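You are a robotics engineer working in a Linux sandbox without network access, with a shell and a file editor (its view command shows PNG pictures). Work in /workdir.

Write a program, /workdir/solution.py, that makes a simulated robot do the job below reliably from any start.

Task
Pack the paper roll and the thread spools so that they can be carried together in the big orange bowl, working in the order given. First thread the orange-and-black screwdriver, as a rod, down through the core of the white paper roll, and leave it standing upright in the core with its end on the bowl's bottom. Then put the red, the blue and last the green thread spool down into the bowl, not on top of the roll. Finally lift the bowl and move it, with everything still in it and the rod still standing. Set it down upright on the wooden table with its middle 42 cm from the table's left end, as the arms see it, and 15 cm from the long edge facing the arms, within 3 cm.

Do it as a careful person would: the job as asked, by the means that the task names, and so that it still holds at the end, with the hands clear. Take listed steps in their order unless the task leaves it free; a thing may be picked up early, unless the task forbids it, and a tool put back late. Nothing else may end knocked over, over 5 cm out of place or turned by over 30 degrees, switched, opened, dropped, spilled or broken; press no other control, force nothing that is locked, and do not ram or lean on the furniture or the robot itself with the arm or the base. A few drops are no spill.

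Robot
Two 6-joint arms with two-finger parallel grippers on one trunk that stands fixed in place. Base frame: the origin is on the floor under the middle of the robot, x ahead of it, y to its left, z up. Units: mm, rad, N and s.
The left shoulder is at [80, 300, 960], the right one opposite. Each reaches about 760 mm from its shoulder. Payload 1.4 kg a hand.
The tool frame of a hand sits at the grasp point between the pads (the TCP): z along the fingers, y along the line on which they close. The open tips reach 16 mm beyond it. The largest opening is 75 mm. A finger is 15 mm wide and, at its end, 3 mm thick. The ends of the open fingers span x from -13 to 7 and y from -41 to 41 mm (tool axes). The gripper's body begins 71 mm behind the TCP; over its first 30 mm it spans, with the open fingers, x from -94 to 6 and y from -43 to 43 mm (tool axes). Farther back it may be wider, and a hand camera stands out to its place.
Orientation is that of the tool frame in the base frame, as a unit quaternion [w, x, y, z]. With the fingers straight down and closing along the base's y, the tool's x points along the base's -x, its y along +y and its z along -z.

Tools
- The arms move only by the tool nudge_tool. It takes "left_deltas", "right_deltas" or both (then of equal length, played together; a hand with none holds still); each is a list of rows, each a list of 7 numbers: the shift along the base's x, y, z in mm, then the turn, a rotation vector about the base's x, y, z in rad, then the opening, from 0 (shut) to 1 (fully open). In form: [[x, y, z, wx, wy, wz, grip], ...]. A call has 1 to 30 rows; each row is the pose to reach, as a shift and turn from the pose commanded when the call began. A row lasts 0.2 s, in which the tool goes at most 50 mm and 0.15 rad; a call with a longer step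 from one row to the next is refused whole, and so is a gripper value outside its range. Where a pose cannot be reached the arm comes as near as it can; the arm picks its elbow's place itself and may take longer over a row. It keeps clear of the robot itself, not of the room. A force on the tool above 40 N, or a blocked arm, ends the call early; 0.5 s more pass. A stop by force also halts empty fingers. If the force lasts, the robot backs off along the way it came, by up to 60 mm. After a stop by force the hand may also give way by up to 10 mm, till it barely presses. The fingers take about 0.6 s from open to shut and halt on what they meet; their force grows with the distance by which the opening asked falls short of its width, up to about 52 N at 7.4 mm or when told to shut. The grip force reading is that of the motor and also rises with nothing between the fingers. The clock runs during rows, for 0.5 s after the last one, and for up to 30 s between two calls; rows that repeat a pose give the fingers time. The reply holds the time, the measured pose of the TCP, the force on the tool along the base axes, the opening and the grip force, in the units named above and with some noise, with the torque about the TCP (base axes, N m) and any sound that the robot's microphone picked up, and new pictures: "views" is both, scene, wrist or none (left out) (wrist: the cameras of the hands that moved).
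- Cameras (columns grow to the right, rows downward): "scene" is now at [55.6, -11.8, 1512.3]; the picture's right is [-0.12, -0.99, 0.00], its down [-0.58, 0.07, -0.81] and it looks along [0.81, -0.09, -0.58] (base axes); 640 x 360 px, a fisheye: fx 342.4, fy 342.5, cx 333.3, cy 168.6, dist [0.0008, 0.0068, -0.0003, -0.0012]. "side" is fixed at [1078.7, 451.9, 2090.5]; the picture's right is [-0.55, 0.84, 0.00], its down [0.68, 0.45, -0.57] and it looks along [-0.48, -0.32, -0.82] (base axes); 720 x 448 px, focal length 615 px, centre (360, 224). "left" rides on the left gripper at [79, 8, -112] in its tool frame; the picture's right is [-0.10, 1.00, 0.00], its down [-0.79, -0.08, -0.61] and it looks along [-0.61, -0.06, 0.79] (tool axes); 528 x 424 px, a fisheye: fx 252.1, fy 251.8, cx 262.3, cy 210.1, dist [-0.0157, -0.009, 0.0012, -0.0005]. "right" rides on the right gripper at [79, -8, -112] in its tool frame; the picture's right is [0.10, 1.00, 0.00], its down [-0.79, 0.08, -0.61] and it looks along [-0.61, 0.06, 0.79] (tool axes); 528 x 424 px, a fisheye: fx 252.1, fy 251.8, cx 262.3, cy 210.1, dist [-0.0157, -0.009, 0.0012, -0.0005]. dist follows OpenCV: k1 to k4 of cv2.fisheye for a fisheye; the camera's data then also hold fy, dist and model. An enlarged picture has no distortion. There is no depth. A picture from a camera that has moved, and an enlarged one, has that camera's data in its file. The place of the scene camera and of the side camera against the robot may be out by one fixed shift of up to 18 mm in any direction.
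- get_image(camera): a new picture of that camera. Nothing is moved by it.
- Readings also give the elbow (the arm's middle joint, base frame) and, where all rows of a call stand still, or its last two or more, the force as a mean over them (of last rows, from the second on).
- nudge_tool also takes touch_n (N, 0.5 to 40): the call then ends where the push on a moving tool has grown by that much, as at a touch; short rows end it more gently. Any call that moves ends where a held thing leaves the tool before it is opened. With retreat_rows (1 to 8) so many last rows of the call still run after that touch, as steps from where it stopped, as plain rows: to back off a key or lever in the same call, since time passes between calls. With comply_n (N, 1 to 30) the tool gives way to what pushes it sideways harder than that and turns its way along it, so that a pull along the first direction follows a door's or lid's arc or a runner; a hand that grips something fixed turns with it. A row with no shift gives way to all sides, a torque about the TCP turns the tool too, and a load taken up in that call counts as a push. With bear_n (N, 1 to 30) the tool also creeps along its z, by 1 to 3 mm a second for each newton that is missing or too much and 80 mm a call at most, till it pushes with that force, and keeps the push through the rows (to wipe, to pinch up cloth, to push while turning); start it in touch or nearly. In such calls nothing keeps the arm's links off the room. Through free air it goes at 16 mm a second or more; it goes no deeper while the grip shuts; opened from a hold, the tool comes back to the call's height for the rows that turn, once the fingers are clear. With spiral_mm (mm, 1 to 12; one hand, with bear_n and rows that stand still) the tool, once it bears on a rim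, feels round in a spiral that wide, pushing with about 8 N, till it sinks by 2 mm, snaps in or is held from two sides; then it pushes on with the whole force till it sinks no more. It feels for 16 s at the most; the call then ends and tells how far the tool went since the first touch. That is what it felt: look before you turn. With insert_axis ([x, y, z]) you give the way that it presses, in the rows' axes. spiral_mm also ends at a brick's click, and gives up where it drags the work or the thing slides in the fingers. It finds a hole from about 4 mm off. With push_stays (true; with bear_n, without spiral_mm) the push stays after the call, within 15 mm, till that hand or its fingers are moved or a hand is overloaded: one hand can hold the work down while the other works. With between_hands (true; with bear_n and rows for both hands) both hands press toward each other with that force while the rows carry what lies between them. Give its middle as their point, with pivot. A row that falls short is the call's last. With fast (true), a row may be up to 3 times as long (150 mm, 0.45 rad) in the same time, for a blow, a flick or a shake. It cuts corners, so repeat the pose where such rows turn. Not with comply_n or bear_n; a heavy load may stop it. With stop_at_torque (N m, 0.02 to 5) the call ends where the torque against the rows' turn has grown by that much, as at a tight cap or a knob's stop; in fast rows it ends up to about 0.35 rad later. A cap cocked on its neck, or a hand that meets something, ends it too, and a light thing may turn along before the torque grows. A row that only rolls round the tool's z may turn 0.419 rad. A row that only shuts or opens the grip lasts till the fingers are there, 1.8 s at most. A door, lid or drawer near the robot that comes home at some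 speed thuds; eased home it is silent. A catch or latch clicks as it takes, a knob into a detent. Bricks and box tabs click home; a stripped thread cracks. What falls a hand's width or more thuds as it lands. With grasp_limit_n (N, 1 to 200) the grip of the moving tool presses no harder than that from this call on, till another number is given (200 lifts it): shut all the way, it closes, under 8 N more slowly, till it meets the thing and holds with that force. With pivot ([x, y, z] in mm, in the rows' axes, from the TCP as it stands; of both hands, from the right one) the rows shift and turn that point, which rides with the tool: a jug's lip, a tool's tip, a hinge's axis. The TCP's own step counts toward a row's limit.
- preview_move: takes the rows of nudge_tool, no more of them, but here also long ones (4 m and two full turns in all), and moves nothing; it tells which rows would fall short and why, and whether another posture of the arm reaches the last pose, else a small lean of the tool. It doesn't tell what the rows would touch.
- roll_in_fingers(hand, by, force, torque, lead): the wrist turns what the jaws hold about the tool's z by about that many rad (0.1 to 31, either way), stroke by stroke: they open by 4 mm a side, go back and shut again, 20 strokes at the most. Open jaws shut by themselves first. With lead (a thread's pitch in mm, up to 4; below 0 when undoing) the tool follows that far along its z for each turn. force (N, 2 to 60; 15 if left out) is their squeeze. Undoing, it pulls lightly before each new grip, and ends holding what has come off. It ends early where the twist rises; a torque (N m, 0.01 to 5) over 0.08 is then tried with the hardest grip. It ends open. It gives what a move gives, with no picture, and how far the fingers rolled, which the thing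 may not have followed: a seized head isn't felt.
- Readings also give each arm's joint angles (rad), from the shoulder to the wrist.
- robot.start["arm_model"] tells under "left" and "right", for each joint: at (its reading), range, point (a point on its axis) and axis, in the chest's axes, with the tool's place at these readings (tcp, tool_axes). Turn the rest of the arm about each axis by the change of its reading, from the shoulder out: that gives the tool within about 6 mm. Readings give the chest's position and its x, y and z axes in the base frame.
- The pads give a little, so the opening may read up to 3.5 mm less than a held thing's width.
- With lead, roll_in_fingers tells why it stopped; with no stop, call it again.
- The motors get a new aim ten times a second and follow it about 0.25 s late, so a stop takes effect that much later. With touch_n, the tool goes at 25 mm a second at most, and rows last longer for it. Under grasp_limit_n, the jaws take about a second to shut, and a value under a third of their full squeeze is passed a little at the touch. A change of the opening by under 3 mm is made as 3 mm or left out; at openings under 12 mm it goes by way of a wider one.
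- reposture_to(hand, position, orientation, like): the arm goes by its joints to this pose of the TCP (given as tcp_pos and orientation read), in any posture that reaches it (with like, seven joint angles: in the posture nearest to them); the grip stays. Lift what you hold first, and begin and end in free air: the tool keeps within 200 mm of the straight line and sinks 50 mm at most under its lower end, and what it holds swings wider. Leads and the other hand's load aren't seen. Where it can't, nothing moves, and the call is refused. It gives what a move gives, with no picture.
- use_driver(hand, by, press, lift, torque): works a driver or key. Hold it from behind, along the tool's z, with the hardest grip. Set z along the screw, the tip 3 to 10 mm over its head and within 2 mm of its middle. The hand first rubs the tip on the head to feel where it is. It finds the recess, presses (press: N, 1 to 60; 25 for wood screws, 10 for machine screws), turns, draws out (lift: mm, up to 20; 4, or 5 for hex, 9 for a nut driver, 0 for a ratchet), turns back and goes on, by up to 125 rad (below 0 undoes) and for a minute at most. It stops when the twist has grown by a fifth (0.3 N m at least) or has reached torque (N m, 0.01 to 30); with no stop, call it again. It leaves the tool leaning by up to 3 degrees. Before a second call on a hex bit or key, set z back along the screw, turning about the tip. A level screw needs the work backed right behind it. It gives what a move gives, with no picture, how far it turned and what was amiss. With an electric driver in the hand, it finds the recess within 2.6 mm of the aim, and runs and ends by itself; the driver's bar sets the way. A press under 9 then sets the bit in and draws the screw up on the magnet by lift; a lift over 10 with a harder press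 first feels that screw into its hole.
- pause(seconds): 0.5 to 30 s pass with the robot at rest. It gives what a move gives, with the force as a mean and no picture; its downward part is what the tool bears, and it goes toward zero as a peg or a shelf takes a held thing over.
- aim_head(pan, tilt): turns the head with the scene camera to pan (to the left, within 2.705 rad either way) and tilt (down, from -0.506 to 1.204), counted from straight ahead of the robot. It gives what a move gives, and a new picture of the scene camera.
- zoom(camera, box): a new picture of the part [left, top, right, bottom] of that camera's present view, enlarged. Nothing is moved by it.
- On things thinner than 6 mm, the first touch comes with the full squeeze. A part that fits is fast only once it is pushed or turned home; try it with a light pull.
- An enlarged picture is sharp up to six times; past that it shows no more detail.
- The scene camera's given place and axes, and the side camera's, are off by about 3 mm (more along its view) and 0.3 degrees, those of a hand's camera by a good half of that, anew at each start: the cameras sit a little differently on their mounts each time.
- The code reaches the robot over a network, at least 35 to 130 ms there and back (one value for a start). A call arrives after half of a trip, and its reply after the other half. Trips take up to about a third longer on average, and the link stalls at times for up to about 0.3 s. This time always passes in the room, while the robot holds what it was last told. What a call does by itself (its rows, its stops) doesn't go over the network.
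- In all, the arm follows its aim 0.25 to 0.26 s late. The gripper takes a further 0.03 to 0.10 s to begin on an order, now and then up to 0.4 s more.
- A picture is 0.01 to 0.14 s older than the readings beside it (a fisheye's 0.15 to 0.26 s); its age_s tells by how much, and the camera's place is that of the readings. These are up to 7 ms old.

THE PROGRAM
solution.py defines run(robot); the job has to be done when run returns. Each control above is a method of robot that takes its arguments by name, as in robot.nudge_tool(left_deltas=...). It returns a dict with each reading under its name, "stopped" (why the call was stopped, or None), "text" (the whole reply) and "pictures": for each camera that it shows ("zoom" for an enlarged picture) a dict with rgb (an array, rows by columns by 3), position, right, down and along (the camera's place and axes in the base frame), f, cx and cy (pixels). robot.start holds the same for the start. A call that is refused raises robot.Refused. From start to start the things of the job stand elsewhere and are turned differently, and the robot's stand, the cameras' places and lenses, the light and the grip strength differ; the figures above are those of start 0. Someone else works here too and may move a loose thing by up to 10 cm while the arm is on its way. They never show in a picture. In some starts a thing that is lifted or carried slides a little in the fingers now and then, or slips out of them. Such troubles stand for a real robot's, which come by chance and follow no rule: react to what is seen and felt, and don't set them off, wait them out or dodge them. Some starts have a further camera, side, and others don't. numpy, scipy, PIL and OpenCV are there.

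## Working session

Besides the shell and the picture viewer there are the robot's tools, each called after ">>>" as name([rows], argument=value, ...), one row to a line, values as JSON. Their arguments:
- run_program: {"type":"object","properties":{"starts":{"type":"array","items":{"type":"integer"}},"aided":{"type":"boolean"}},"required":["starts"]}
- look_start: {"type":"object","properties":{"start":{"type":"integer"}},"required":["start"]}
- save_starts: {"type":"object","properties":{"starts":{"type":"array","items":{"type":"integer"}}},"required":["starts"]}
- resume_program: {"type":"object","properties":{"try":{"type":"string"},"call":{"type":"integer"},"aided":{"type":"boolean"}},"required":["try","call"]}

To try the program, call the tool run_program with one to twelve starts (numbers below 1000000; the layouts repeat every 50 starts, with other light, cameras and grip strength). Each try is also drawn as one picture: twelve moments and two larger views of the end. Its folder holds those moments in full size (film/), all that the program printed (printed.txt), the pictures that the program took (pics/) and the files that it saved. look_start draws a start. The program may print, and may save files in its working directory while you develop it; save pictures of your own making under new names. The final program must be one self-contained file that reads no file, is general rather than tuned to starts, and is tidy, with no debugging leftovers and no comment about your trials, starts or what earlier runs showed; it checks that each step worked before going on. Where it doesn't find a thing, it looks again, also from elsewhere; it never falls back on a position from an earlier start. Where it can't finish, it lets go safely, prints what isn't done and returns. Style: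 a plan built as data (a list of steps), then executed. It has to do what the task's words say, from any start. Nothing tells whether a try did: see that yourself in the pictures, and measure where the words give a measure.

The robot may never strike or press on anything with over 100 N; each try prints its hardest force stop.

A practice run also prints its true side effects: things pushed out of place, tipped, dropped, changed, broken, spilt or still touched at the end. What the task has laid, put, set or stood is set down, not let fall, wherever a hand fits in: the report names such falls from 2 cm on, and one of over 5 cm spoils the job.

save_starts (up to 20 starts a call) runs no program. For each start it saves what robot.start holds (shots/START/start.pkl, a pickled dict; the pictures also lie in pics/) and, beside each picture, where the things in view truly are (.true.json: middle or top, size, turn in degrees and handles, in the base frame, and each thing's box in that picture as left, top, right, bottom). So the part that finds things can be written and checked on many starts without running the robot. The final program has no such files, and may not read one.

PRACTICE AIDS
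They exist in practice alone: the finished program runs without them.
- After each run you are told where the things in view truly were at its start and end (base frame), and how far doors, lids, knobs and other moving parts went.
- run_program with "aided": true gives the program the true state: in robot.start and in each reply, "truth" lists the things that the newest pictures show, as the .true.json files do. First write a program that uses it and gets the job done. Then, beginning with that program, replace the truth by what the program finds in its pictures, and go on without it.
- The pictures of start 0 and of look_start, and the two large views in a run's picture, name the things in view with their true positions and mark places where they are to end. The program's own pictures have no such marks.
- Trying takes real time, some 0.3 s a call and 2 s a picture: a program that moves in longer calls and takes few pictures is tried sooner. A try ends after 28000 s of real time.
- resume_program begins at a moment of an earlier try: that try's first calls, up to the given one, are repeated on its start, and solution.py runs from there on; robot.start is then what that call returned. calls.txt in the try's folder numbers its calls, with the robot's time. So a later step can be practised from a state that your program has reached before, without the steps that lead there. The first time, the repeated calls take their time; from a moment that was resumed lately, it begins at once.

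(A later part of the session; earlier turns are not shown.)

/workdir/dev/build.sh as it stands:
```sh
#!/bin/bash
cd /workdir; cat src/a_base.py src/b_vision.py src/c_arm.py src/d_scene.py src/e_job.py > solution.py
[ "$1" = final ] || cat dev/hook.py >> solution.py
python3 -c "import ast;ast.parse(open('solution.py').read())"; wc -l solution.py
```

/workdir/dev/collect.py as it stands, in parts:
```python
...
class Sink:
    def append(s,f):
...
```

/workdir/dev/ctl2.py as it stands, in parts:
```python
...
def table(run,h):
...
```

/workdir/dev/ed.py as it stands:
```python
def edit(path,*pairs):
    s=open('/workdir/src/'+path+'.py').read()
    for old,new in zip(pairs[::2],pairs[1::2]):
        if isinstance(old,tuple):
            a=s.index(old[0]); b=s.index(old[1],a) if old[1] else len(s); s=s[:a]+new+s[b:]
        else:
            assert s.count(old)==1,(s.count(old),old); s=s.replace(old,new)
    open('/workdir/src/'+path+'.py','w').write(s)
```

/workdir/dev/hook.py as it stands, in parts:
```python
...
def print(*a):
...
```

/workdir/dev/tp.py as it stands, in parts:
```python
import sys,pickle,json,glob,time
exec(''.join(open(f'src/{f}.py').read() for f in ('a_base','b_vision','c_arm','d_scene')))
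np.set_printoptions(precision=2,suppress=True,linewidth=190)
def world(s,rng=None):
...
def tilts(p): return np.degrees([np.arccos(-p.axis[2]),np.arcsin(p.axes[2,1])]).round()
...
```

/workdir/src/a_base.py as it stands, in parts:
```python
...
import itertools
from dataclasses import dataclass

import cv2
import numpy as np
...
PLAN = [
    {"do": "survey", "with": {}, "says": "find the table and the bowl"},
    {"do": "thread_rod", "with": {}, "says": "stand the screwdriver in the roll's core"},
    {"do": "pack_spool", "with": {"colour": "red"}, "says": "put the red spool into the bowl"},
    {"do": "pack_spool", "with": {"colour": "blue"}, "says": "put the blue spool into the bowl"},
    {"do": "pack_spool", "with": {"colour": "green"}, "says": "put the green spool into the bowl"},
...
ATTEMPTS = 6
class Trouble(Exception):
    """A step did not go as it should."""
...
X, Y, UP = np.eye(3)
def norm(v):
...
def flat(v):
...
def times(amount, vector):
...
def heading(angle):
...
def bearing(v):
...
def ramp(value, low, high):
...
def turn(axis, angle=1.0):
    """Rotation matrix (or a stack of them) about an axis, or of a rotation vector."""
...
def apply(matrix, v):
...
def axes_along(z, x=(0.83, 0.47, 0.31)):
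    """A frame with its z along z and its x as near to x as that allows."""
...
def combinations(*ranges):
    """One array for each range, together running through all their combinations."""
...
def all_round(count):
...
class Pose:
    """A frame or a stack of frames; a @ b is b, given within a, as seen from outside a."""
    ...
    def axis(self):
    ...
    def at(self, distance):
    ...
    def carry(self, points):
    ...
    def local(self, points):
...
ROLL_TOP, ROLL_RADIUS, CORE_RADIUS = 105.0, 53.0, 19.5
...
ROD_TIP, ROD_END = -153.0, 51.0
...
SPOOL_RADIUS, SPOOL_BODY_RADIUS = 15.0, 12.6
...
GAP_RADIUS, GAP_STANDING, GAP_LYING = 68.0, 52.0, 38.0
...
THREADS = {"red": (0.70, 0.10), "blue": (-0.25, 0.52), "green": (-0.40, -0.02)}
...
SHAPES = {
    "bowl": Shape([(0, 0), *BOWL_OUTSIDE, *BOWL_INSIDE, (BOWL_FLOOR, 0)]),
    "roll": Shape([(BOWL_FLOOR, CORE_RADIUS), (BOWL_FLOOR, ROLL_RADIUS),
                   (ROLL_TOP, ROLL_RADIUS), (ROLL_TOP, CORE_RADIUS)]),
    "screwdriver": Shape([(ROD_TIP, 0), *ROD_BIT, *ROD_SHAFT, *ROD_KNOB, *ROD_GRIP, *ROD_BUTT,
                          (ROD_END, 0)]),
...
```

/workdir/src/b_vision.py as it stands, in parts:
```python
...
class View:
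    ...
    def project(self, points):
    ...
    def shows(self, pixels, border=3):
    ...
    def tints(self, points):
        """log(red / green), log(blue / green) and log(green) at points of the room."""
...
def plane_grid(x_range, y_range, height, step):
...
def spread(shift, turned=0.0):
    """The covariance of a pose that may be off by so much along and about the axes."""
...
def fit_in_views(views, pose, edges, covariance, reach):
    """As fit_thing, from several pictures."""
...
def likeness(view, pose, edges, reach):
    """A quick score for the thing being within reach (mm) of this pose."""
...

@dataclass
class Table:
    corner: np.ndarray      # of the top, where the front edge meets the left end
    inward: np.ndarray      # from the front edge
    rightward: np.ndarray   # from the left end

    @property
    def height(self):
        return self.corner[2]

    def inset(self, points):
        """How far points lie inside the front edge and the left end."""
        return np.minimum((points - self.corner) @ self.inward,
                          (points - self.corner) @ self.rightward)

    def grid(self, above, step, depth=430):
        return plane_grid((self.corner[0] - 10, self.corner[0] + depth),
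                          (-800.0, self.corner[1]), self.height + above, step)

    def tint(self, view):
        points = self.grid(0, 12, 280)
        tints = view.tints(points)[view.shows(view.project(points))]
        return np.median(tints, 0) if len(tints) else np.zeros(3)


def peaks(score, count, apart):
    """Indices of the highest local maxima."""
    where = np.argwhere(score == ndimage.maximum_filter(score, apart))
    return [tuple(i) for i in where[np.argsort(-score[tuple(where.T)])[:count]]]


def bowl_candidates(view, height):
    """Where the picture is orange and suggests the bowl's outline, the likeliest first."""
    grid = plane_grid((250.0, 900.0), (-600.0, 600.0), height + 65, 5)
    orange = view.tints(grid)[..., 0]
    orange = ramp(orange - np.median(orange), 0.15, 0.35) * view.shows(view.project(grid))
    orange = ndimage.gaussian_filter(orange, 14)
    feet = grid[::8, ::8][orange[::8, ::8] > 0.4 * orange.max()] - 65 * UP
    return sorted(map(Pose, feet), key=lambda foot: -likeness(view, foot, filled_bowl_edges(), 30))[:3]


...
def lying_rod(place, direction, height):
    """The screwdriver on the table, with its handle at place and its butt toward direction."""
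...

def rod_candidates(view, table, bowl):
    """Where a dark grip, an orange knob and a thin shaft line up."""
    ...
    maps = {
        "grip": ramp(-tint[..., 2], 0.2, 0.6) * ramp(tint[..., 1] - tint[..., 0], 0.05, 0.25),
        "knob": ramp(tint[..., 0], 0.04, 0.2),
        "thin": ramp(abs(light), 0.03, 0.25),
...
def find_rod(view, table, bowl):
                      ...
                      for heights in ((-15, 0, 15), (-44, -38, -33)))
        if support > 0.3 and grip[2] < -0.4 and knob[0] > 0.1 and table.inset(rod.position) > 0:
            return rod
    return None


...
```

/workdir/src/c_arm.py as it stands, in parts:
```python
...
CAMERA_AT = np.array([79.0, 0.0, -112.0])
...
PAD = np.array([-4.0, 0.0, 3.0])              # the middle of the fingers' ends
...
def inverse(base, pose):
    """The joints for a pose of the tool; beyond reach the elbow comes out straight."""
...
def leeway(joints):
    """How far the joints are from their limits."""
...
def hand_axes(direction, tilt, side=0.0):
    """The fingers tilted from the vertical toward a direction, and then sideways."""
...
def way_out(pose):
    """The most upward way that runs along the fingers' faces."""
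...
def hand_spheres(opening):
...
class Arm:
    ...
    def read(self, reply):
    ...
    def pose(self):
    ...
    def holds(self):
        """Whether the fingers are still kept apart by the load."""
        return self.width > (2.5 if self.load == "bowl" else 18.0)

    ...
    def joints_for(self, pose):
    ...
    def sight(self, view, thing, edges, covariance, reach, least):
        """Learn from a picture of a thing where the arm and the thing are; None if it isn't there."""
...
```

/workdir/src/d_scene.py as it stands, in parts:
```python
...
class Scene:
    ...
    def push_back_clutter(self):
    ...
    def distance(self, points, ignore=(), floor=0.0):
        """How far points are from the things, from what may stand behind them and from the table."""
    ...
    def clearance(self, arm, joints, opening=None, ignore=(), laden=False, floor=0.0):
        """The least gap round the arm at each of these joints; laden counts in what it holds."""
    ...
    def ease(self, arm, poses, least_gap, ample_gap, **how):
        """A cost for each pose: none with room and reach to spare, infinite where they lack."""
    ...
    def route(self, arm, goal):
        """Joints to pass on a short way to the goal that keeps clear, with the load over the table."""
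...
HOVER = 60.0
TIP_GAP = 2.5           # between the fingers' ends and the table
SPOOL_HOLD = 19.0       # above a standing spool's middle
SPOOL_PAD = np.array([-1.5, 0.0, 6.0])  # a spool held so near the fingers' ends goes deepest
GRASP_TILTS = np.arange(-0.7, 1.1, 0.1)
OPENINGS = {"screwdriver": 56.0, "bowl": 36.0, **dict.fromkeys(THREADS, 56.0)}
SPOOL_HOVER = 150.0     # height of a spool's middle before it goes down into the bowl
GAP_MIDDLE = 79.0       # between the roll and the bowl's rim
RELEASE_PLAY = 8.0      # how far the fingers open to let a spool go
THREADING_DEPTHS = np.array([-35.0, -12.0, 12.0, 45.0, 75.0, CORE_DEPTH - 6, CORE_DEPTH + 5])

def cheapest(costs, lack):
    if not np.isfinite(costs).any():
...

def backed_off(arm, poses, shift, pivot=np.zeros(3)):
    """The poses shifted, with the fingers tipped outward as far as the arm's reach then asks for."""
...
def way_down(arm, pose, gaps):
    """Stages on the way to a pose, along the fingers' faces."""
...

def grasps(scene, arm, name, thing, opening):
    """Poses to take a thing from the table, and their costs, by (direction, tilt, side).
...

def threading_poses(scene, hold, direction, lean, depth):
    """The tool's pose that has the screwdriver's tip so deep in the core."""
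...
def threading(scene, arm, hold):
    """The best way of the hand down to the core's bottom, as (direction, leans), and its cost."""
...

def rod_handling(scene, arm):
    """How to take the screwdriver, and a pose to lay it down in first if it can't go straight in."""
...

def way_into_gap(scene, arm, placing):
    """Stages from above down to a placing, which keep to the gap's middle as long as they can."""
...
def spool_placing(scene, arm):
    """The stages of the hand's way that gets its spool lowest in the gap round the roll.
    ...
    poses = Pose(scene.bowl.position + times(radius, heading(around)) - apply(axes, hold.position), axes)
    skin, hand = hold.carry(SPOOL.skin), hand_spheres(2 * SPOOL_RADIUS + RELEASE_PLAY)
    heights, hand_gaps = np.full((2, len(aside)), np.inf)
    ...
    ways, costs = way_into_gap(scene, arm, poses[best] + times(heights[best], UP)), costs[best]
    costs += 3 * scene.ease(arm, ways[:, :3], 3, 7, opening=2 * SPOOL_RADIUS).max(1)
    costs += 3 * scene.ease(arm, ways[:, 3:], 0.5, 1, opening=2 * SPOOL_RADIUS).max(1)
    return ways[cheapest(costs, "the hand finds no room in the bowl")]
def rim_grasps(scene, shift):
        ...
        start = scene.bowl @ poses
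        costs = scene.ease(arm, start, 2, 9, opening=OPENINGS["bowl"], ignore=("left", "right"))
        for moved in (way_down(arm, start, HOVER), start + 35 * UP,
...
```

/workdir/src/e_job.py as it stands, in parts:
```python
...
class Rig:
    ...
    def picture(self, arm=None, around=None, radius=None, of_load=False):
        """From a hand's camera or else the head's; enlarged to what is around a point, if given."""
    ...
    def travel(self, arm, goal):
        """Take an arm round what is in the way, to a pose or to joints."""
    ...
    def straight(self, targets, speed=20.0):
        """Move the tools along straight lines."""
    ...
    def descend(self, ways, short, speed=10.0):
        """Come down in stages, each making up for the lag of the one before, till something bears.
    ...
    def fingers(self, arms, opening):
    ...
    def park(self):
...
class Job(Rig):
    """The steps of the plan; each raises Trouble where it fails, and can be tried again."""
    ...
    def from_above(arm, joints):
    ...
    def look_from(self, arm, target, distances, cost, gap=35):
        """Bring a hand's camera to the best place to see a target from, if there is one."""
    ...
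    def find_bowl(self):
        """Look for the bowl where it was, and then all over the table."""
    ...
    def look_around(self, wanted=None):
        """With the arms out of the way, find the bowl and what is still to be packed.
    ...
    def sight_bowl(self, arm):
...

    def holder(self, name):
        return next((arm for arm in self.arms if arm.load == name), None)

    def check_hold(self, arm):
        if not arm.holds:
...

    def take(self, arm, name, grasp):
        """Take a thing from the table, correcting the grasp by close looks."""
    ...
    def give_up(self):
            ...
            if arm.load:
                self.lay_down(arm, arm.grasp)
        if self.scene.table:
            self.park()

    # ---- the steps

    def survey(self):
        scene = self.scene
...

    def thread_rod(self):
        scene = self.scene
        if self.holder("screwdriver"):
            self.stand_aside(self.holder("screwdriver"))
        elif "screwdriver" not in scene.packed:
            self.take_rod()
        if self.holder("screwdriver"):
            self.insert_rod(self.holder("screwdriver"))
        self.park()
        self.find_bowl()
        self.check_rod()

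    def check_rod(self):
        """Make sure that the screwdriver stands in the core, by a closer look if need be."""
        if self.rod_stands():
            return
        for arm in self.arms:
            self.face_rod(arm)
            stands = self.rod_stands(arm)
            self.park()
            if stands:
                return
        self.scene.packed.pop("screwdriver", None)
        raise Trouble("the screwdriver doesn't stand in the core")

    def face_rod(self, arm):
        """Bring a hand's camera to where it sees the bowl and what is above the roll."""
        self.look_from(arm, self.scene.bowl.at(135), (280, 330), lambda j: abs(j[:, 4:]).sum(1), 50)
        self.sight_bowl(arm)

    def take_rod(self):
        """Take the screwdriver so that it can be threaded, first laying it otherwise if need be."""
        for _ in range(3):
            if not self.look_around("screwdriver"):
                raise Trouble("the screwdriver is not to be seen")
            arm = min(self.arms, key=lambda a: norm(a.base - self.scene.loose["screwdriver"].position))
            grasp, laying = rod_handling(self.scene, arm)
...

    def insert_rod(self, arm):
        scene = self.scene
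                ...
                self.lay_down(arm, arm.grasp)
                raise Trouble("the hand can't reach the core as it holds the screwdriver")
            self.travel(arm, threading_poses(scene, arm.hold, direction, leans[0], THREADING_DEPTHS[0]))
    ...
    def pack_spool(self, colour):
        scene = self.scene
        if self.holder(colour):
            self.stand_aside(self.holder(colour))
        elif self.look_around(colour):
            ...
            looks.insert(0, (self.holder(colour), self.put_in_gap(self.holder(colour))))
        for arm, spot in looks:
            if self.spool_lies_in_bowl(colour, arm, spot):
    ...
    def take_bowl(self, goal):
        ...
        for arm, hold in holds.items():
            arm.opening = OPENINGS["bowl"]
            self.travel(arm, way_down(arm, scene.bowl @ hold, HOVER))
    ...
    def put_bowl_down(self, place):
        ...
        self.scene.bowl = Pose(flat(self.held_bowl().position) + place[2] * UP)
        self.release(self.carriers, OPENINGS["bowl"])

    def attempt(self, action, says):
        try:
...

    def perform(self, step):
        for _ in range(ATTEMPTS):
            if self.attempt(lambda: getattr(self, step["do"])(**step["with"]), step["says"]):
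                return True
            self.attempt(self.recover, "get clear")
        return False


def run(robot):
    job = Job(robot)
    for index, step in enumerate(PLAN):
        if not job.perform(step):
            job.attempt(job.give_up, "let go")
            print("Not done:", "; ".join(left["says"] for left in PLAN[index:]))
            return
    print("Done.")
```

```bash
cd /workdir; cp -r src src_v17; python3 - <<'E'
import sys; sys.path.insert(0,'dev')
from ed import edit
edit('c_arm',
'''        return self.width > (2.5 if self.load == "bowl" else 18.0)''','''        return self.width > 1.2''')
edit('d_scene',
('SPOOL_HOLD = ','SPOOL_HOVER'),
'''SPOOL_PAD = np.array([-1.5, 0.0, 6.0])  # a spool held so near the fingers' ends goes deepest
GRASP_TILTS = np.arange(-0.7, 1.1, 0.1)
# Where along it the screwdriver may be taken, and the opening for that; the best way first.
ROD_TAKINGS = [(0.0, 56.0), (0.0, 45.0), (-38.0, 42.0), (-80.0, 24.0), (-120.0, 24.0)]
RIM_OPENING = 36.0
''',
('def grasps(','def threading_poses'),
'''@dataclass
class Taking:
    arm: Arm
    pose: Pose
    opening: float
    laying: Pose = None     # where the tool is to lay the thing down again, for a better hold


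def grasps(scene, arm, name, poses, opening):
    """The poses, held back from the table as far as need be, and a cost for taking a thing so."""
    hand = hand_spheres(opening)
    lowest = poses.position[..., 2] + (poses.axes[..., 2, :] @ hand[:, :3].T - hand[:, 3]).min(-1)
    held_back = np.maximum(scene.table.height + TIP_GAP - lowest, 0)
    poses = poses + times(held_back, way_out(poses))
    costs = (held_back / 6) ** 2 + abs(poses.axes[..., 2, 1])
    for tried in scene.tried:
        unlike = norm(poses.position - tried.position) / 20 + norm(norm(poses.axes - tried.axes)) / 0.3
        costs += 1.5 * np.exp(-unlike ** 2)
    camera = poses.position + apply(poses.axes, CAMERA_AT)
    costs[(held_back > 9) | (camera[..., 2] < scene.table.height + 33)] = np.inf
    open_to = np.isfinite(costs)
    costs[open_to] += scene.ease(arm, poses[open_to], 3, 18, opening=opening, ignore=("table", name))
    for gap in (HOVER, HOVER / 2):
        open_to = np.isfinite(costs)
        above = way_down(arm, poses[open_to], gap)
        costs[open_to] += np.where(leeway(arm.joints_for(above)) > 0.04, 0, np.inf)
    return poses, costs


def poses_round(target, pad, direction, slope, ways, sides):
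    """The tool with its pad at a target (or at each of many), by (way round, tilt, side).

    The angles count from a line through the target that has that direction and slope.
    """
    line = Pose(target, turn(UP, direction) @ turn(Y, -slope))
    line = Pose(line.position[..., None, None, None, :], line.axes[..., None, None, None, :, :])
    axes = hand_axes(np.reshape(ways, (-1, 1, 1)), GRASP_TILTS[:, None], sides)
    return line @ Pose(-apply(axes, pad), axes)


def poses_on_rod(rod, station, sides):
    slope = np.arctan2(rod.axis[..., 2], norm(rod.axis[..., :2]))
    return poses_round(rod.at(station), PAD, bearing(rod.axis), slope, all_round(2), sides)


def spool_taking(scene, colour):
    """How to take a spool: near its top, and by its ends if it lies."""
    spool = scene.loose[colour]
    for arm in sorted(scene.arms, key=lambda a: norm(a.base - spool.position) - 200 * a.side):
        placing_tilt = np.interp(norm(scene.bowl.position - arm.base), (560, 660), (0.6, 0.8))
        if spool.lean < 0.5:
            ways = bearing(spool.position - arm.base) + np.linspace(-1.5, 1.5, 21)
            choices = [(19, ways, 56.0), (19, ways, 42.0)]
        else:
            ways = bearing(spool.axis) + all_round(2)
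            choices = [(11, ways + np.pi / 2, 64.0), (2, ways, 56.0), (2, ways, 42.0)]
        for above, ways, opening in choices:
            sides = np.linspace(-0.4, 0.4, 9) if spool.lean > 0.5 else np.zeros(1)
            poses = poses_round(spool.position + above * UP, SPOOL_PAD, 0.0, 0.0, ways, sides)
            poses, costs = grasps(scene, arm, colour, poses, opening)
            if np.isfinite(costs).any():
                return Taking(arm, poses[cheapest(costs + abs(GRASP_TILTS - placing_tilt)[:, None])], opening)
    raise Trouble(f"the {colour} spool can't be taken where it is")


''',
('def rod_handling','def way_into_gap'),
'''def laying_places(scene, arm):
    """Free places for the screwdriver, in which it lies about crosswise to the arm."""
    inset, aside, direction = combinations(
        np.arange(40.0, 170.0, 25), np.arange(-210.0, 220.0, 35),
        np.add.outer((-np.pi / 2, np.pi / 2), (-0.4, 0, 0.4)).ravel())
    places = arm.base + times(aside, Y)
    places += times(inset - (places - scene.table.corner) @ scene.table.inward, X)
    laid = lying_rod(places, bearing(places - arm.base) + direction, scene.table.height)
    gaps = scene.distance(laid.carry(SHAPES["screwdriver"].skin), ("table", "screwdriver")).min(1)
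    return laid[(gaps > 30) & (scene.table.inset(laid.at(ROD_TIP)) > 5)]


def rod_taking(scene):
    """How to take the screwdriver: to thread it, or else to lay it down so that this can be done."""
    rod, few_sides = scene.loose["screwdriver"], np.linspace(-0.3, 0.3, 7)
    for arm in sorted(scene.arms, key=lambda a: norm(a.base - rod.position)):
        def weigh(rods, station, opening, sides):
            return grasps(scene, arm, "screwdriver", poses_on_rod(rods, station, sides), opening)

        onward = np.full((2, len(GRASP_TILTS), 1), np.inf)
        for tilt in np.flatnonzero(GRASP_TILTS < 0):
            onward[0, tilt] = threading(scene, arm, poses_on_rod(rod, 0, 0.0)[0, tilt, 0].inverse @ rod)[1]
        laid = laying_places(scene, arm)
        again = (weigh(laid, *ROD_TAKINGS[0], few_sides)[1] + onward).min((1, 2, 3))
        again += norm(laid.position - rod.position) / 300 + 1 - ramp(scene.table.inset(laid.position), 40, 70)
        laid, again = laid[np.isfinite(again)], again[np.isfinite(again)]
        for station, opening in ROD_TAKINGS:
            poses, costs = weigh(rod, station, opening, all_round(62))
            costs[~pinches_freely(rod, station)] = np.inf
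            laid_poses, laid_costs = weigh(laid, station, opening, few_sides)
            direct = costs + (np.inf if station else onward)
            total = again[:, None, None] + 0.5 * (laid_costs.min(-1) + costs.min(-1))
            if direct.min() < max(total.min(initial=np.inf) + 1.0, 2.0):
                return Taking(arm, poses[cheapest(direct)], opening)
            if np.isfinite(total).any():
                place, way, tilt = cheapest(total)
                return Taking(arm, poses[way, tilt, costs[way, tilt].argmin()], opening,
                              laid_poses[place, way, tilt, laid_costs[place, way, tilt].argmin()])
    raise Trouble("the screwdriver can't be taken where it lies")


def pinches_freely(rod, station):
    """By (way round, tilt): whether the fingers shut on that part, and not on a thicker one."""
    shape = SHAPES["screwdriver"]
    hand = hand_spheres(-2 * shape.distance(station * UP))
    points = rod.local(poses_on_rod(rod, station, 0.0).carry(hand[:, :3]))
    return (shape.distance(points) - hand[:, 3]).min((-1, -2)) > -3.5


''',
'''def cheapest(costs, lack):''','''def cheapest(costs, lack="there is no way to do it"):''',
'''hand_spheres(2 * SPOOL_RADIUS + RELEASE_PLAY)''','''hand_spheres(arm.width + RELEASE_PLAY + 1.5)''',
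'''ways[:, :3], 3, 7, opening=2 * SPOOL_RADIUS)''','''ways[:, :3], 3, 7, opening=arm.width + 1.5)''',
'''ways[:, 3:], 0.5, 1, opening=2 * SPOOL_RADIUS)''','''ways[:, 3:], 0.5, 1, opening=arm.width + 1.5)''',
'''opening=OPENINGS["bowl"], ignore''','''opening=RIM_OPENING, ignore''')
edit('b_vision',
'''    def grid(self, above, step, depth=430):
        return plane_grid((self.corner[0] - 10, self.corner[0] + depth),
                          (-800.0, self.corner[1]), self.height + above, step)

    def tint(self, view):
        points = self.grid(0, 12, 280)
''','''    def grid(self, above, step, insets=(-75, 430)):
        return plane_grid(self.corner[0] + insets, (-800.0, self.corner[1]), self.height + above, step)

    def tint(self, view):
        points = self.grid(0, 12, (0, 280))
''',
'''        "grip": ramp(-tint[..., 2], 0.2, 0.6) * ramp(tint[..., 1] - tint[..., 0], 0.05, 0.25),
''','''        "grip": grip_like(tint),
''',
'''def rod_candidates(''','''def grip_like(tint):
    """How well a tint, less that of the table, suits the screwdriver's black grip."""
    return ramp(-tint[..., 2], 0.2, 0.6) * ramp(tint[..., 1] - tint[..., 0], 0.05, 0.25)


def rod_candidates(''',
'''table.inset(rod.position) > 0:
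            return rod
    return None
''','''table.inset(rod.position) > -30:
            return rod
    return None


def find_fallen_rod(views, table, bowl):
    """The screwdriver however it rests in or on the bowl, from views from several sides, or None."""
    grid = bowl.position + [plane_grid((-160, 161), (-160, 161), h, 8.0) for h in range(24, 200, 8)]
    grip = np.mean([grip_like(view.tints(grid) - table.tint(view)) * view.shows(view.project(grid))
                    for view in views], 0)
    grip = ndimage.gaussian_filter(grip, 1.2) - 0.7 * ndimage.gaussian_filter(grip, 4)
    around, slope = combinations(all_round(18), np.linspace(-1.2, 1.2, 9))
    axes = axes_along(times(np.cos(slope), heading(around)) + times(np.sin(slope), UP))
    guesses = [Pose(grid[index] - 4 * each[:, 2], each) for index in peaks(grip, 2, 5) for each in axes]
    guesses.sort(key=lambda rod: -sum(likeness(view, rod, rod_edges, 6) for view in views))
    fits = []
    for rod in guesses[:6]:
        for reach in (10, 5):
            rod, support = fit_in_views(views, rod, rod_edges, spread(reach, reach / 60), reach)
        fits.append((rod, support))
    rod, support = max(fits, key=lambda fit: fit[1])
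    return rod if support > 0.35 else None
''')
edit('e_job',
('''    def holder(self, name):''','''    def check_hold'''),'',
('''    def take(self, arm, name, grasp):''','''    # ---- the steps

    def survey'''),
'''    def take(self, name, taking):
        """Take a thing, correcting the grasp by close looks."""
        scene, arm, grasp = self.scene, taking.arm, taking.pose
        thing = scene.loose[name]
        hold = grasp.inverse @ thing
        edges, radius, least = (spool_edges, 60, 0.5) if name in THREADS else (rod_edges, 110, 0.35)
        in_bowl = thing.position[2] > scene.table.height + 30
        doubt = spread(3, 0.04) if in_bowl else spread((4, 4, 1), (0, 0, 0.06 * (thing.lean > 0.5)))
        arm.opening = taking.opening
        scene.tried.append(grasp)
        self.travel(arm, way_down(arm, grasp, HOVER))
        for reach, gaps in ((14, [30.0]), (6, [16.0, 6.0, 0.0])):
            thing = arm.sight(self.picture(arm, thing.position, radius), thing, edges, doubt, reach, least)
            if not thing:
                raise Trouble("it is no longer where it was")
            scene.loose[name], grasp = thing, thing @ hold.inverse
            self.descend({arm: way_down(arm, grasp, gaps)}, 6)
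        self.fingers([arm], 0)
        hold, width = arm.pose.inverse @ scene.loose.pop(name), arm.width
        arm.load, arm.hold, arm.grasp = name, hold + -hold.position[1] * Y, arm.pose
        self.check_hold(arm)
        self.straight({arm: backed_off(arm, arm.pose, (ROLL_TOP + 10 if in_bowl else HOVER) * UP)})
        if abs(arm.width - width) > 2.5:
            raise Trouble("it has slid in the fingers")
        scene.tried.clear()

    def release(self, arms, opening):
        """Open the fingers a little and draw them up and away."""
        for arm in arms:
            arm.load = None
        self.fingers(arms, opening)
        self.straight({arm: way_down(arm, arm.pose, HOVER) for arm in arms}, 12)

    def lay_down(self, arm, pose):
        """Put what the hand holds down, with the tool at that pose."""
        self.travel(arm, backed_off(arm, pose, HOVER * UP))
        self.check_hold(arm)
        self.descend({arm: backed_off(arm, pose, times([25, 10, 3, -1], UP))}, HOVER)
        self.scene.loose[arm.load] = arm.pose @ arm.hold
        self.release([arm], arm.width + 18)

    def recover(self):
        """After trouble: get the hands clear, and put back what they still hold."""
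        scene = self.scene
        for arm in self.arms:
            if arm.load and not arm.holds:
                arm.load = None
                self.fingers([arm], RIM_OPENING)
        if self.carriers:
            self.put_bowl_down(flat(self.held_bowl().position) + scene.table.height * UP)
        for arm in self.arms if scene.table else ():
            for _ in range(3):
                if scene.clearance(arm, arm.joints, laden=True) < 12:
                    self.straight({arm: way_down(arm, arm.pose, 40)}, 12)
        for arm in sorted(self.arms, key=lambda arm: bool(arm.load)) if scene.table else ():
            if arm.load:
                self.lay_down(arm, arm.grasp)
            self.travel(arm, arm.parking)

''',
('''    def thread_rod(self):''','''    def check_rod'''),
'''    def thread_rod(self):
        for _ in range(3):
            self.find_rod()
            if "screwdriver" in self.scene.packed:
                break
            taking = rod_taking(self.scene)
            self.take("screwdriver", taking)
            if not taking.laying:
                self.insert_rod(taking.arm)
                break
            self.lay_down(taking.arm, taking.laying)
        self.park()
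        self.find_bowl()
        self.check_rod()

    def find_rod(self):
        """Look for the screwdriver on the table, then in the core, then elsewhere in the bowl."""
        scene = self.scene
        if self.look_around("screwdriver"):
            return
        scene.loose.pop("screwdriver", None)
        self.park()
        if self.rod_stands():
            return
        views = [self.picture(None, scene.bowl.at(90), 200)]
        for arm in self.arms:
            if self.look_from(arm, scene.bowl.at(90), (280, 330), lambda j: self.from_above(arm, j), 90):
                self.sight_bowl(arm)
                views.append(self.picture(arm, scene.bowl.at(90), 200))
                self.park()
        rod = find_fallen_rod(views, scene.table, scene.bowl)
        if not rod:
            raise Trouble("the screwdriver is not to be seen")
        scene.loose["screwdriver"] = rod

''',
('''    def take_rod(self):''','''    def insert_rod'''),'',
'''                self.lay_down(arm, arm.grasp)
                raise Trouble("the hand can't reach''','''                raise Trouble("the hand can't reach''',
('''        if self.holder(colour):
            self.stand_aside''','''        for arm, spot in looks:'''),
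'''        looks = []
        if self.look_around(colour) and colour not in scene.packed:
            taking = spool_taking(scene, colour)
            self.take(colour, taking)
            looks.append((taking.arm, self.put_in_gap(taking.arm)))
        looks += [(arm, scene.bowl.at(GAP_STANDING) + GAP_RADIUS * heading(around * arm.side))
                  for around in (2.4, 1.2) for arm in self.arms]
''',
'''            arm.opening = OPENINGS["bowl"]''','''            arm.opening = RIM_OPENING''',
'''self.release(self.carriers, OPENINGS["bowl"])''','''self.release(self.carriers, RIM_OPENING)''',
('''    def attempt(self, action, says):''',None),
'''    def perform(self, step):
        """Do a step of the plan, recovering from trouble between the tries. Tells whether it is done."""
        action = partial(getattr(self, step["do"]), **step["with"])
        for _ in range(ATTEMPTS):
            if succeeds(action, step["says"]):
                return True
            if not any(succeeds(self.recover, "get clear") for _ in range(3)):
                break
        return False


def succeeds(action, says):
    try:
        action()
    except (Trouble, np.linalg.LinAlgError) as trouble:
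        print(f"{says}: {trouble}")
        return False
    return True


def run(robot):
    job = Job(robot)
    for index, step in enumerate(PLAN):
        if not job.perform(step):
            print("Not done:", "; ".join(left["says"] for left in PLAN[index:]))
            return
    print("Done.")
''')
edit('a_base','''from dataclasses import dataclass
''','''from dataclasses import dataclass
from functools import partial
''')
E
grep -n "OPENINGS\|holder\|stand_aside\|give_up" src/*.py; dev/build.sh
cat > dev/mc.py <<'E'
# Monte Carlo of planning for things moved or dropped
import sys; _a=sys.argv; sys.argv=sys.argv[:1]; __name__='x'; exec(open('dev/tp.py').read()); sys.argv=_a
mode,seed,n=sys.argv[1],int(sys.argv[2]),int(sys.argv[3]); rng=np.random.default_rng(seed); ok=0
for k in range(n):
    s=int(rng.integers(40))
    try: sc=world(s,rng)
    except KeyError: continue
    name='screwdriver' if 'rod' in mode else ['red','blue','green'][rng.integers(3)]
    p0=sc.loose.pop(name)
    if name!='screwdriver': sc.loose.pop('screwdriver')
    while True:
        p=p0+rng.uniform(50,100 if 'move' in mode else 200)*heading(rng.uniform(0,7))
        if mode=='droprod': p=lying_rod(p.position,rng.uniform(0,7),900.)
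        if mode=='dropspool': p=Pose(flat(p.position)+915*UP,axes_along(heading(rng.uniform(0,7))))
        pts=p.carry(SHAPES[name].skin); cf=sc.clutter_from; sc.clutter_from=2000; d=sc.distance(pts,('table',)).min(); sc.clutter_from=cf
        if d>(10 if 'move' in mode else 1) and sc.table.inset(p.position)>10 and pts[:,0].max()<sc.bowl.position[0]+150: break
    sc.loose[name]=p; sc.push_back_clutter(); t0=time.time()
    rel=p.position-sc.bowl.position; tag=f"{s} {name[:3]} at {p.position[:2].round()} r{norm(rel[:2]):.0f} az{np.degrees(bearing(rel)):.0f} ax{np.degrees(bearing(p.axis)):.0f}"
    try:
        t=rod_taking(sc) if name=='screwdriver' else spool_taking(sc,name); arm=t.arm; hold=t.pose.inverse@p; st=(p.local(t.pose.position))[2]
        info=f"{arm.name} op{t.opening:.0f} st{st:.0f} {tilts(t.pose)} {'lay' if t.laying else ''}"
        arm.opening=t.opening; j=arm.joints_for(way_down(arm,t.pose,HOVER)); sc.route(arm,j)
        g=min(sc.clearance(arm,arm.joints_for(way_down(arm,t.pose,[60.,45,30,16])),ignore=('table',name)))
        arm.load,arm.hold=name,hold; sc.loose.pop(name); arm.opening=0; arm.joints=arm.joints_for(backed_off(arm,t.pose,HOVER*UP))
        if t.laying: sc.route(arm,arm.joints_for(backed_off(arm,t.laying,HOVER*UP)))
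        if name!='screwdriver':
            arm.width=44 if t.opening==64 else 28.5; w=spool_placing(sc,arm); sc.route(arm,arm.joints_for(w[0])); sp=sc.bowl.inverse@w[-1]@hold; info+=f" h{sp.position[2]:.0f} lean{sp.lean:.1f}"
        ok+=1
        if t.opening!=56 or g<3 or arm.name!=('right' if name=='screwdriver' else 'left') or mode=='dropspool': print('   ',tag,info,f'gap{g:.0f} {time.time()-t0:.0f}s',flush=True)
    except Trouble as e: print('FAIL',tag,e,flush=True)
print(mode,ok,n)
E
export OMP_NUM_THREADS=1 OPENBLAS_NUM_THREADS=1; (timeout 500 python3 dev/mc.py moverod 0 50 > /tmp/o0 2>&1 & timeout 500 python3 dev/mc.py movespool 0 90 > /tmp/o1 2>&1; wait); cat /tmp/o0 /tmp/o1
```

```text
1980 solution.py
FAIL 13 scr at [ 664. -468.] r388 az-73 ax-102 the screwdriver can't be taken where it lies
moverod 49 50
    34 blu at [649. 127.] r138 az67 ax0 left op56 st21 [57.  0.]  h66 lean0.2 gap-0 4s
movespool 90 90
```

```bash
cd /workdir; export OMP_NUM_THREADS=1 OPENBLAS_NUM_THREADS=1; cat > dev/t30.py <<'E'
import sys; __name__='x'; exec(open('dev/tp.py').read())
for s,c,yaw in((30,(572,-233),-152),(33,(376,-339),-57)):
    sc=world(s,np.random.default_rng(1)); d=np.radians(yaw)+np.pi
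    p=sc.loose['screwdriver']=lying_rod(np.r_[c,0]+51*heading(d),d,900.); t0=time.time(); t=rod_taking(sc)
    print(s,p.position,t.arm.name,t.opening,p.local(t.pose.position),tilts(t.pose),t.laying and t.laying.position,time.time()-t0)
for st,_ in ROD_TAKINGS: print(st,pinches_freely(p,st).astype(int).tolist())
E
timeout 100 python3 dev/t30.py; (timeout 450 python3 dev/mc.py droprod 0 50 > /tmp/o0 2>&1 & timeout 450 python3 dev/mc.py dropspool 0 24 > /tmp/o1 2>&1; wait); cat /tmp/o0 /tmp/o1
```

```text
30 [ 617.03 -209.06  915.5 ] right 24.0 [  8.42   0.86 -84.55] [43.  6.] [ 460.85 -410.31  918.3 ] 12.17386245727539
33 [ 348.22 -296.23  915.5 ] right 56.0 [ 4.73 -0.   -1.61] [32.  0.] None 7.805163383483887
0.0 [[1, 1, 1, 1, 1, 1, 1, 1, 1, 1, 1, 1, 1, 1, 1, 0, 0, 0], [1, 1, 1, 1, 1, 1, 1, 1, 1, 1, 1, 1, 1, 1, 1, 1, 1, 1]]
0.0 [[1, 1, 1, 1, 1, 1, 1, 1, 1, 1, 1, 1, 1, 1, 1, 0, 0, 0], [1, 1, 1, 1, 1, 1, 1, 1, 1, 1, 1, 1, 1, 1, 1, 1, 1, 1]]
-38.0 [[1, 0, 0, 1, 1, 1, 1, 1, 1, 1, 1, 1, 1, 1, 1, 1, 1, 1], [1, 1, 1, 1, 1, 1, 1, 1, 1, 1, 1, 1, 1, 1, 1, 1, 1, 1]]
-80.0 [[0, 0, 0, 0, 0, 1, 1, 1, 1, 1, 1, 1, 1, 1, 1, 1, 1, 1], [1, 1, 1, 1, 1, 1, 1, 1, 1, 1, 1, 1, 1, 1, 1, 0, 0, 0]]
-120.0 [[0, 0, 0, 1, 1, 1, 1, 1, 1, 1, 1, 1, 1, 1, 1, 1, 1, 1], [1, 1, 1, 1, 1, 1, 1, 1, 1, 1, 1, 1, 1, 1, 0, 0, 0, 0]]
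FAIL 28 scr at [ 703. -228.] r259 az-61 ax91 the screwdriver can't be taken where it lies
    15 scr at [ 487. -228.] r129 az-96 ax-4 right op24 st-83 [23. 23.] lay gap10 16s
    6 scr at [ 598. -303.] r161 az-73 ax-12 right op45 st-4 [23. 12.] lay gap7 6s
FAIL 1 scr at [ 631. -475.] r376 az-87 ax78 the screwdriver can't be taken where it lies
    39 scr at [ 469. -120.] r132 az-104 ax-30 right op24 st-78 [32. -6.] lay gap6 24s
droprod 48 50
    34 blu at [449.  33.] r149 az167 ax120 left op64 st1 [ 52. -11.]  h64 lean1.4 gap16 3s
    19 blu at [501. 239.] r308 az99 ax-149 left op64 st0 [40.  0.]  h62 lean1.6 gap86 3s
    15 red at [603. 362.] r473 az77 ax36 left op64 st-1 [43. 17.]  h64 lean1.3 gap23 3s
    24 blu at [622. 163.] r367 az71 ax21 left op64 st-1 [47. 11.]  h72 lean1.4 gap20 2s
    0 blu at [519. 150.] r147 az82 ax178 left op64 st0 [40.  6.]  h62 lean1.5 gap24 4s
    5 gre at [399. 366.] r439 az103 ax50 left op64 st-0 [34.  0.]  h62 lean1.6 gap173 3s
    31 red at [704. 312.] r430 az73 ax163 left op56 st5 [46.  6.]  h94 lean1.5 gap28 0s
    1 gre at [605. 309.] r409 az91 ax153 left op64 st0 [46. -6.]  h76 lean1.5 gap22 1s
    17 blu at [498. 382.] r538 az90 ax57 left op64 st0 [46.  0.]  h68 lean1.6 gap94 2s
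    4 gre at [454. 112.] r204 az127 ax32 left op64 st-0 [40.  0.]  h64 lean1.6 gap27 2s
    21 blu at [591.  77.] r198 az62 ax35 left op64 st-0 [40.  6.]  h62 lean1.5 gap18 4s
    12 blu at [378. 207.] r389 az113 ax-75 left op64 st-0 [46.  0.]  h72 lean1.6 gap105 2s
    0 blu at [522. 284.] r281 az85 ax39 left op64 st-0 [34.  0.]  h62 lean1.6 gap63 5s
    14 gre at [468. 275.] r305 az96 ax163 left op64 st1 [ 47. -11.]  h64 lean1.4 gap9 4s
    7 red at [469. 401.] r462 az102 ax-52 left op64 st-0 [40.  0.]  h62 lean1.6 gap181 3s
    23 blu at [523. 118.] r190 az98 ax-58 left op64 st-0 [40. -6.]  h62 lean1.5 gap12 3s
FAIL 31 blu at [678.   6.] r143 az47 ax146 the blue spool can't be taken where it is
    25 red at [519. 209.] r209 az91 ax-115 left op64 st0 [46.  0.]  h62 lean1.6 gap13 5s
    12 red at [648. 338.] r501 az77 ax-30 left op64 st-1 [ 47. -11.]  h72 lean1.4 gap19 2s
    11 blu at [496. 186.] r240 az103 ax19 left op64 st-1 [41. 11.]  h64 lean1.4 gap27 3s
    5 red at [621. 215.] r301 az66 ax171 left op64 st2 [ 41. -23.]  h64 lean1.2 gap29 4s
FAIL 38 blu at [492.  54.] r181 az108 ax34 the hand finds no room in the bowl
    18 gre at [379.  89.] r217 az124 ax166 left op64 st-0 [29.  0.]  h62 lean1.6 gap39 3s
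    14 blu at [488. 339.] r367 az92 ax63 left op64 st0 [46.  0.]  h62 lean1.6 gap7 5s
dropspool 22 24
```

```bash
cd /workdir; export OMP_NUM_THREADS=1 OPENBLAS_NUM_THREADS=1; cat > dev/t13.py <<'E'
import sys; __name__='x'; exec(open('dev/tp.py').read())
for s,c,ax in((13,(664,-468),-102),(28,(703,-228),91),(1,(631,-475),78)):
    sc=world(s); p=sc.loose['screwdriver']=lying_rod(np.r_[c,0],np.radians(ax),900.); sc.push_back_clutter(); arm=sc.arms[1]
    for st,op in ROD_TAKINGS:
        P0=poses_on_rod(p,st,all_round(62)); P,co=grasps(sc,arm,'screwdriver',P0,op)
        hb=norm(P.position-P0.position); lw=leeway(arm.joints_for(P)); cam=(P.position+apply(P.axes,CAMERA_AT))[...,2]>933
        m=(hb<9)&cam&(lw>0.04)
        print(s,st,op,'finite',np.isfinite(co).sum(),'reach+table',m.sum(),'min hb among reachable',hb[(lw>0.04)&cam].min(initial=99).round(1),
              'gaps',sc.clearance(arm,arm.joints_for(P[m]),opening=op,ignore=('table','screwdriver')).max().round() if m.any() else '', tilts(P[m][0]) if m.any() else '')
E
timeout 100 python3 dev/t13.py
```

```text
13 0.0 56.0 finite 0 reach+table 0 min hb among reachable 15.0 gaps  
13 0.0 45.0 finite 0 reach+table 0 min hb among reachable 11.8 gaps  
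13 -38.0 42.0 finite 0 reach+table 0 min hb among reachable 12.9 gaps  
13 -80.0 24.0 finite 0 reach+table 0 min hb among reachable 9.7 gaps  
13 -120.0 24.0 finite 0 reach+table 0 min hb among reachable 11.7 gaps  
28 0.0 56.0 finite 0 reach+table 0 min hb among reachable 15.4 gaps  
28 0.0 45.0 finite 0 reach+table 0 min hb among reachable 12.3 gaps  
28 -38.0 42.0 finite 0 reach+table 0 min hb among reachable 13.3 gaps  
28 -80.0 24.0 finite 0 reach+table 0 min hb among reachable 9.7 gaps  
28 -120.0 24.0 finite 0 reach+table 0 min hb among reachable 11.7 gaps  
1 0.0 56.0 finite 0 reach+table 0 min hb among reachable 13.0 gaps  
1 0.0 45.0 finite 0 reach+table 0 min hb among reachable 10.4 gaps  
1 -38.0 42.0 finite 0 reach+table 0 min hb among reachable 11.6 gaps  
1 -80.0 24.0 finite 0 reach+table 0 min hb among reachable 9.3 gaps  
1 -120.0 24.0 finite 0 reach+table 0 min hb among reachable 11.3 gaps  
```

```bash
cd /workdir; python3 - <<'E'
import sys; sys.path.insert(0,'dev')
from ed import edit
edit('d_scene',
('# Where along it the screwdriver may','RIM_OPENING'),
'''# Ways to take the screwdriver, the best first: where along it, with what opening, and
# by how much the fingers turn it as they shut.
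ROD_TAKINGS = [(0, 56, 0), (0, 45, 0), (-38, 42, 0), (-80, 24, 0), (-120, 24, 0), (0, 72, 0.5), (0, 72, -0.5)]
''',
('def rod_taking','def pinches_freely'),
'''def rod_grasps(scene, arm, rod, sides, station=0, opening=56):
    return grasps(scene, arm, "screwdriver", poses_on_rod(rod, station, sides), opening)


def rod_taking(scene):
    """How to take the screwdriver: to thread it, or else to lay it down so that this can be done."""
    lying, all_sides, few_sides = scene.loose["screwdriver"], all_round(62), np.linspace(-0.3, 0.3, 7)
    for arm in sorted(scene.arms, key=lambda a: norm(a.base - lying.position)):
        onward = np.full((2, len(GRASP_TILTS), 1), np.inf)
        for tilt in np.flatnonzero(GRASP_TILTS < 0):
            onward[0, tilt] = threading(scene, arm, poses_on_rod(lying, 0, 0)[0, tilt, 0].inverse @ lying)[1]
        poses, costs = rod_grasps(scene, arm, lying, all_sides)
        if (costs + onward).min() < 2.0:
            return Taking(arm, poses[cheapest(costs + onward)], 56)

        laid = laying_places(scene, arm)
        again = (rod_grasps(scene, arm, laid, few_sides)[1] + onward).min((1, 2, 3))
        again += norm(laid.position - lying.position) / 300 - ramp(scene.table.inset(laid.position), 40, 70)
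        best = np.argsort(again)[:40]
        laid, again = laid[best], again[best] + 1
        for station, opening, skew in ROD_TAKINGS:
            rod = Pose(lying.position, turn(UP, skew) @ lying.axes)
            if skew and scene.distance(rod.carry(SHAPES["screwdriver"].skin), ("table", "screwdriver")).min() < 3:
                continue
            poses, costs = rod_grasps(scene, arm, rod, all_sides, station, opening)
            costs[~pinches_freely(rod, station)] = np.inf
            laid_poses, laid_costs = rod_grasps(scene, arm, laid, few_sides, station, opening)
            total = again[:, None, None] + 0.5 * (laid_costs.min(-1) + costs.min(-1))
            if not station and (costs + onward).min() < total.min() + 1.0:
                return Taking(arm, poses[cheapest(costs + onward)], opening)
            if np.isfinite(total).any():
                place, way, tilt = cheapest(total)
                return Taking(arm, poses[way, tilt, costs[way, tilt].argmin()], opening,
                              laid_poses[place, way, tilt, laid_costs[place, way, tilt].argmin()])
    raise Trouble("the screwdriver can't be taken where it lies")


''',
'''    return (shape.distance(points) - hand[:, 3]).min((-1, -2)) > -3.5
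''','''    return (shape.distance(points) - hand[:, 3]).min((-1, -2)) > -3.5


def pinched(hold):
    """A thing's pose in the tool's frame once the fingers have centred it and lined it up."""
    by_its_ends = abs(hold.axis[1]) > 0.8
    return Pose(hold.position * (1, 0, 1), axes_along(hold.axis * (Y if by_its_ends else X + UP)))
''')
edit('e_job',
'''        hold, width = arm.pose.inverse @ scene.loose.pop(name), arm.width
        arm.load, arm.hold, arm.grasp = name, hold + -hold.position[1] * Y, arm.pose
        self.check_hold(arm)
''','''        arm.load, arm.hold, arm.grasp = name, pinched(arm.pose.inverse @ scene.loose.pop(name)), arm.pose
        self.check_hold(arm)
        width = arm.width
''')
E
sed -i 's/hold=t.pose.inverse@p;/hold=pinched(t.pose.inverse@p);/' dev/mc.py; sed -i '$d' dev/t30.py
export OMP_NUM_THREADS=1 OPENBLAS_NUM_THREADS=1; timeout 100 python3 dev/t30.py;  (timeout 450 python3 dev/mc.py droprod 0 100 > /tmp/o0 2>&1 & timeout 450 python3 dev/mc.py moverod 0 120 > /tmp/o1 2>&1; wait); cat /tmp/o0 /tmp/o1
```

```text
FAIL 28 scr at [ 703. -228.] r259 az-61 ax91 the screwdriver can't be taken where it lies
    15 scr at [ 487. -228.] r129 az-96 ax-4 right op24 st-83 [23. 23.] lay gap10 7s
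    6 scr at [ 598. -303.] r161 az-73 ax-12 right op45 st-4 [23. 12.] lay gap7 3s
    1 scr at [ 631. -475.] r376 az-87 ax78 right op72 st4 [49.  6.] lay gap74 7s
    39 scr at [ 469. -120.] r132 az-104 ax-30 right op24 st-78 [32. -6.] lay gap6 12s
FAIL 1 scr at [ 725. -420.] r339 az-70 ax-103 the screwdriver can't be taken where it lies
    7 scr at [ 612. -230.] r186 az-76 ax107 right op45 st3 [30. 23.] lay gap47 9s
    13 scr at [ 640. -361.] r279 az-71 ax45 right op45 st-5 [ 33. -12.] lay gap27 5s
FAIL 24 scr at [ 445. -277.] r109 az-120 ax-26 the screwdriver can't be taken where it lies
    12 scr at [ 490. -267.] r125 az-110 ax17 right op24 st-84 [21.  6.] lay gap22 6s
    31 scr at [ 669. -319.] r236 az-68 ax-17 right op45 st-5 [43.  0.] lay gap42 5s
FAIL 31 scr at [ 606. -447.] r348 az-86 ax-17 the screwdriver can't be taken where it lies
FAIL 13 scr at [ 664. -468.] r388 az-73 ax-102 the screwdriver can't be taken where it lies
FAIL 34 scr at [ 648. -292.] r297 az-80 ax46 the screwdriver can't be taken where it lies
    24 scr at [ 454. -321.] r145 az-108 ax16 right op45 st-5 [39. 12.] lay gap7 5s
    13 scr at [ 638. -439.] r353 az-76 ax-102 right op24 st-83 [23. 23.] lay gap41 6s
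    24 scr at [ 459. -318.] r141 az-107 ax16 right op42 st-43 [32.  6.] lay gap14 5s
    1 scr at [ 666. -356.] r261 az-78 ax-10 right op45 st-5 [43.  0.] lay gap52 6sTraceback (most recent call last):
  File "/workdir/dev/t30.py", line 4, in <module>
    p=sc.loose['screwdriver']=lying_rod(np.r_[c,0]+51*heading(d),d,900.); t0=time.time(); t=rod_taking(sc)
                                                                                            ~~~~~~~~~~^^^^
  File "<string>", line 1262, in rod_taking
x.Trouble: the screwdriver can't be taken where it lies
```

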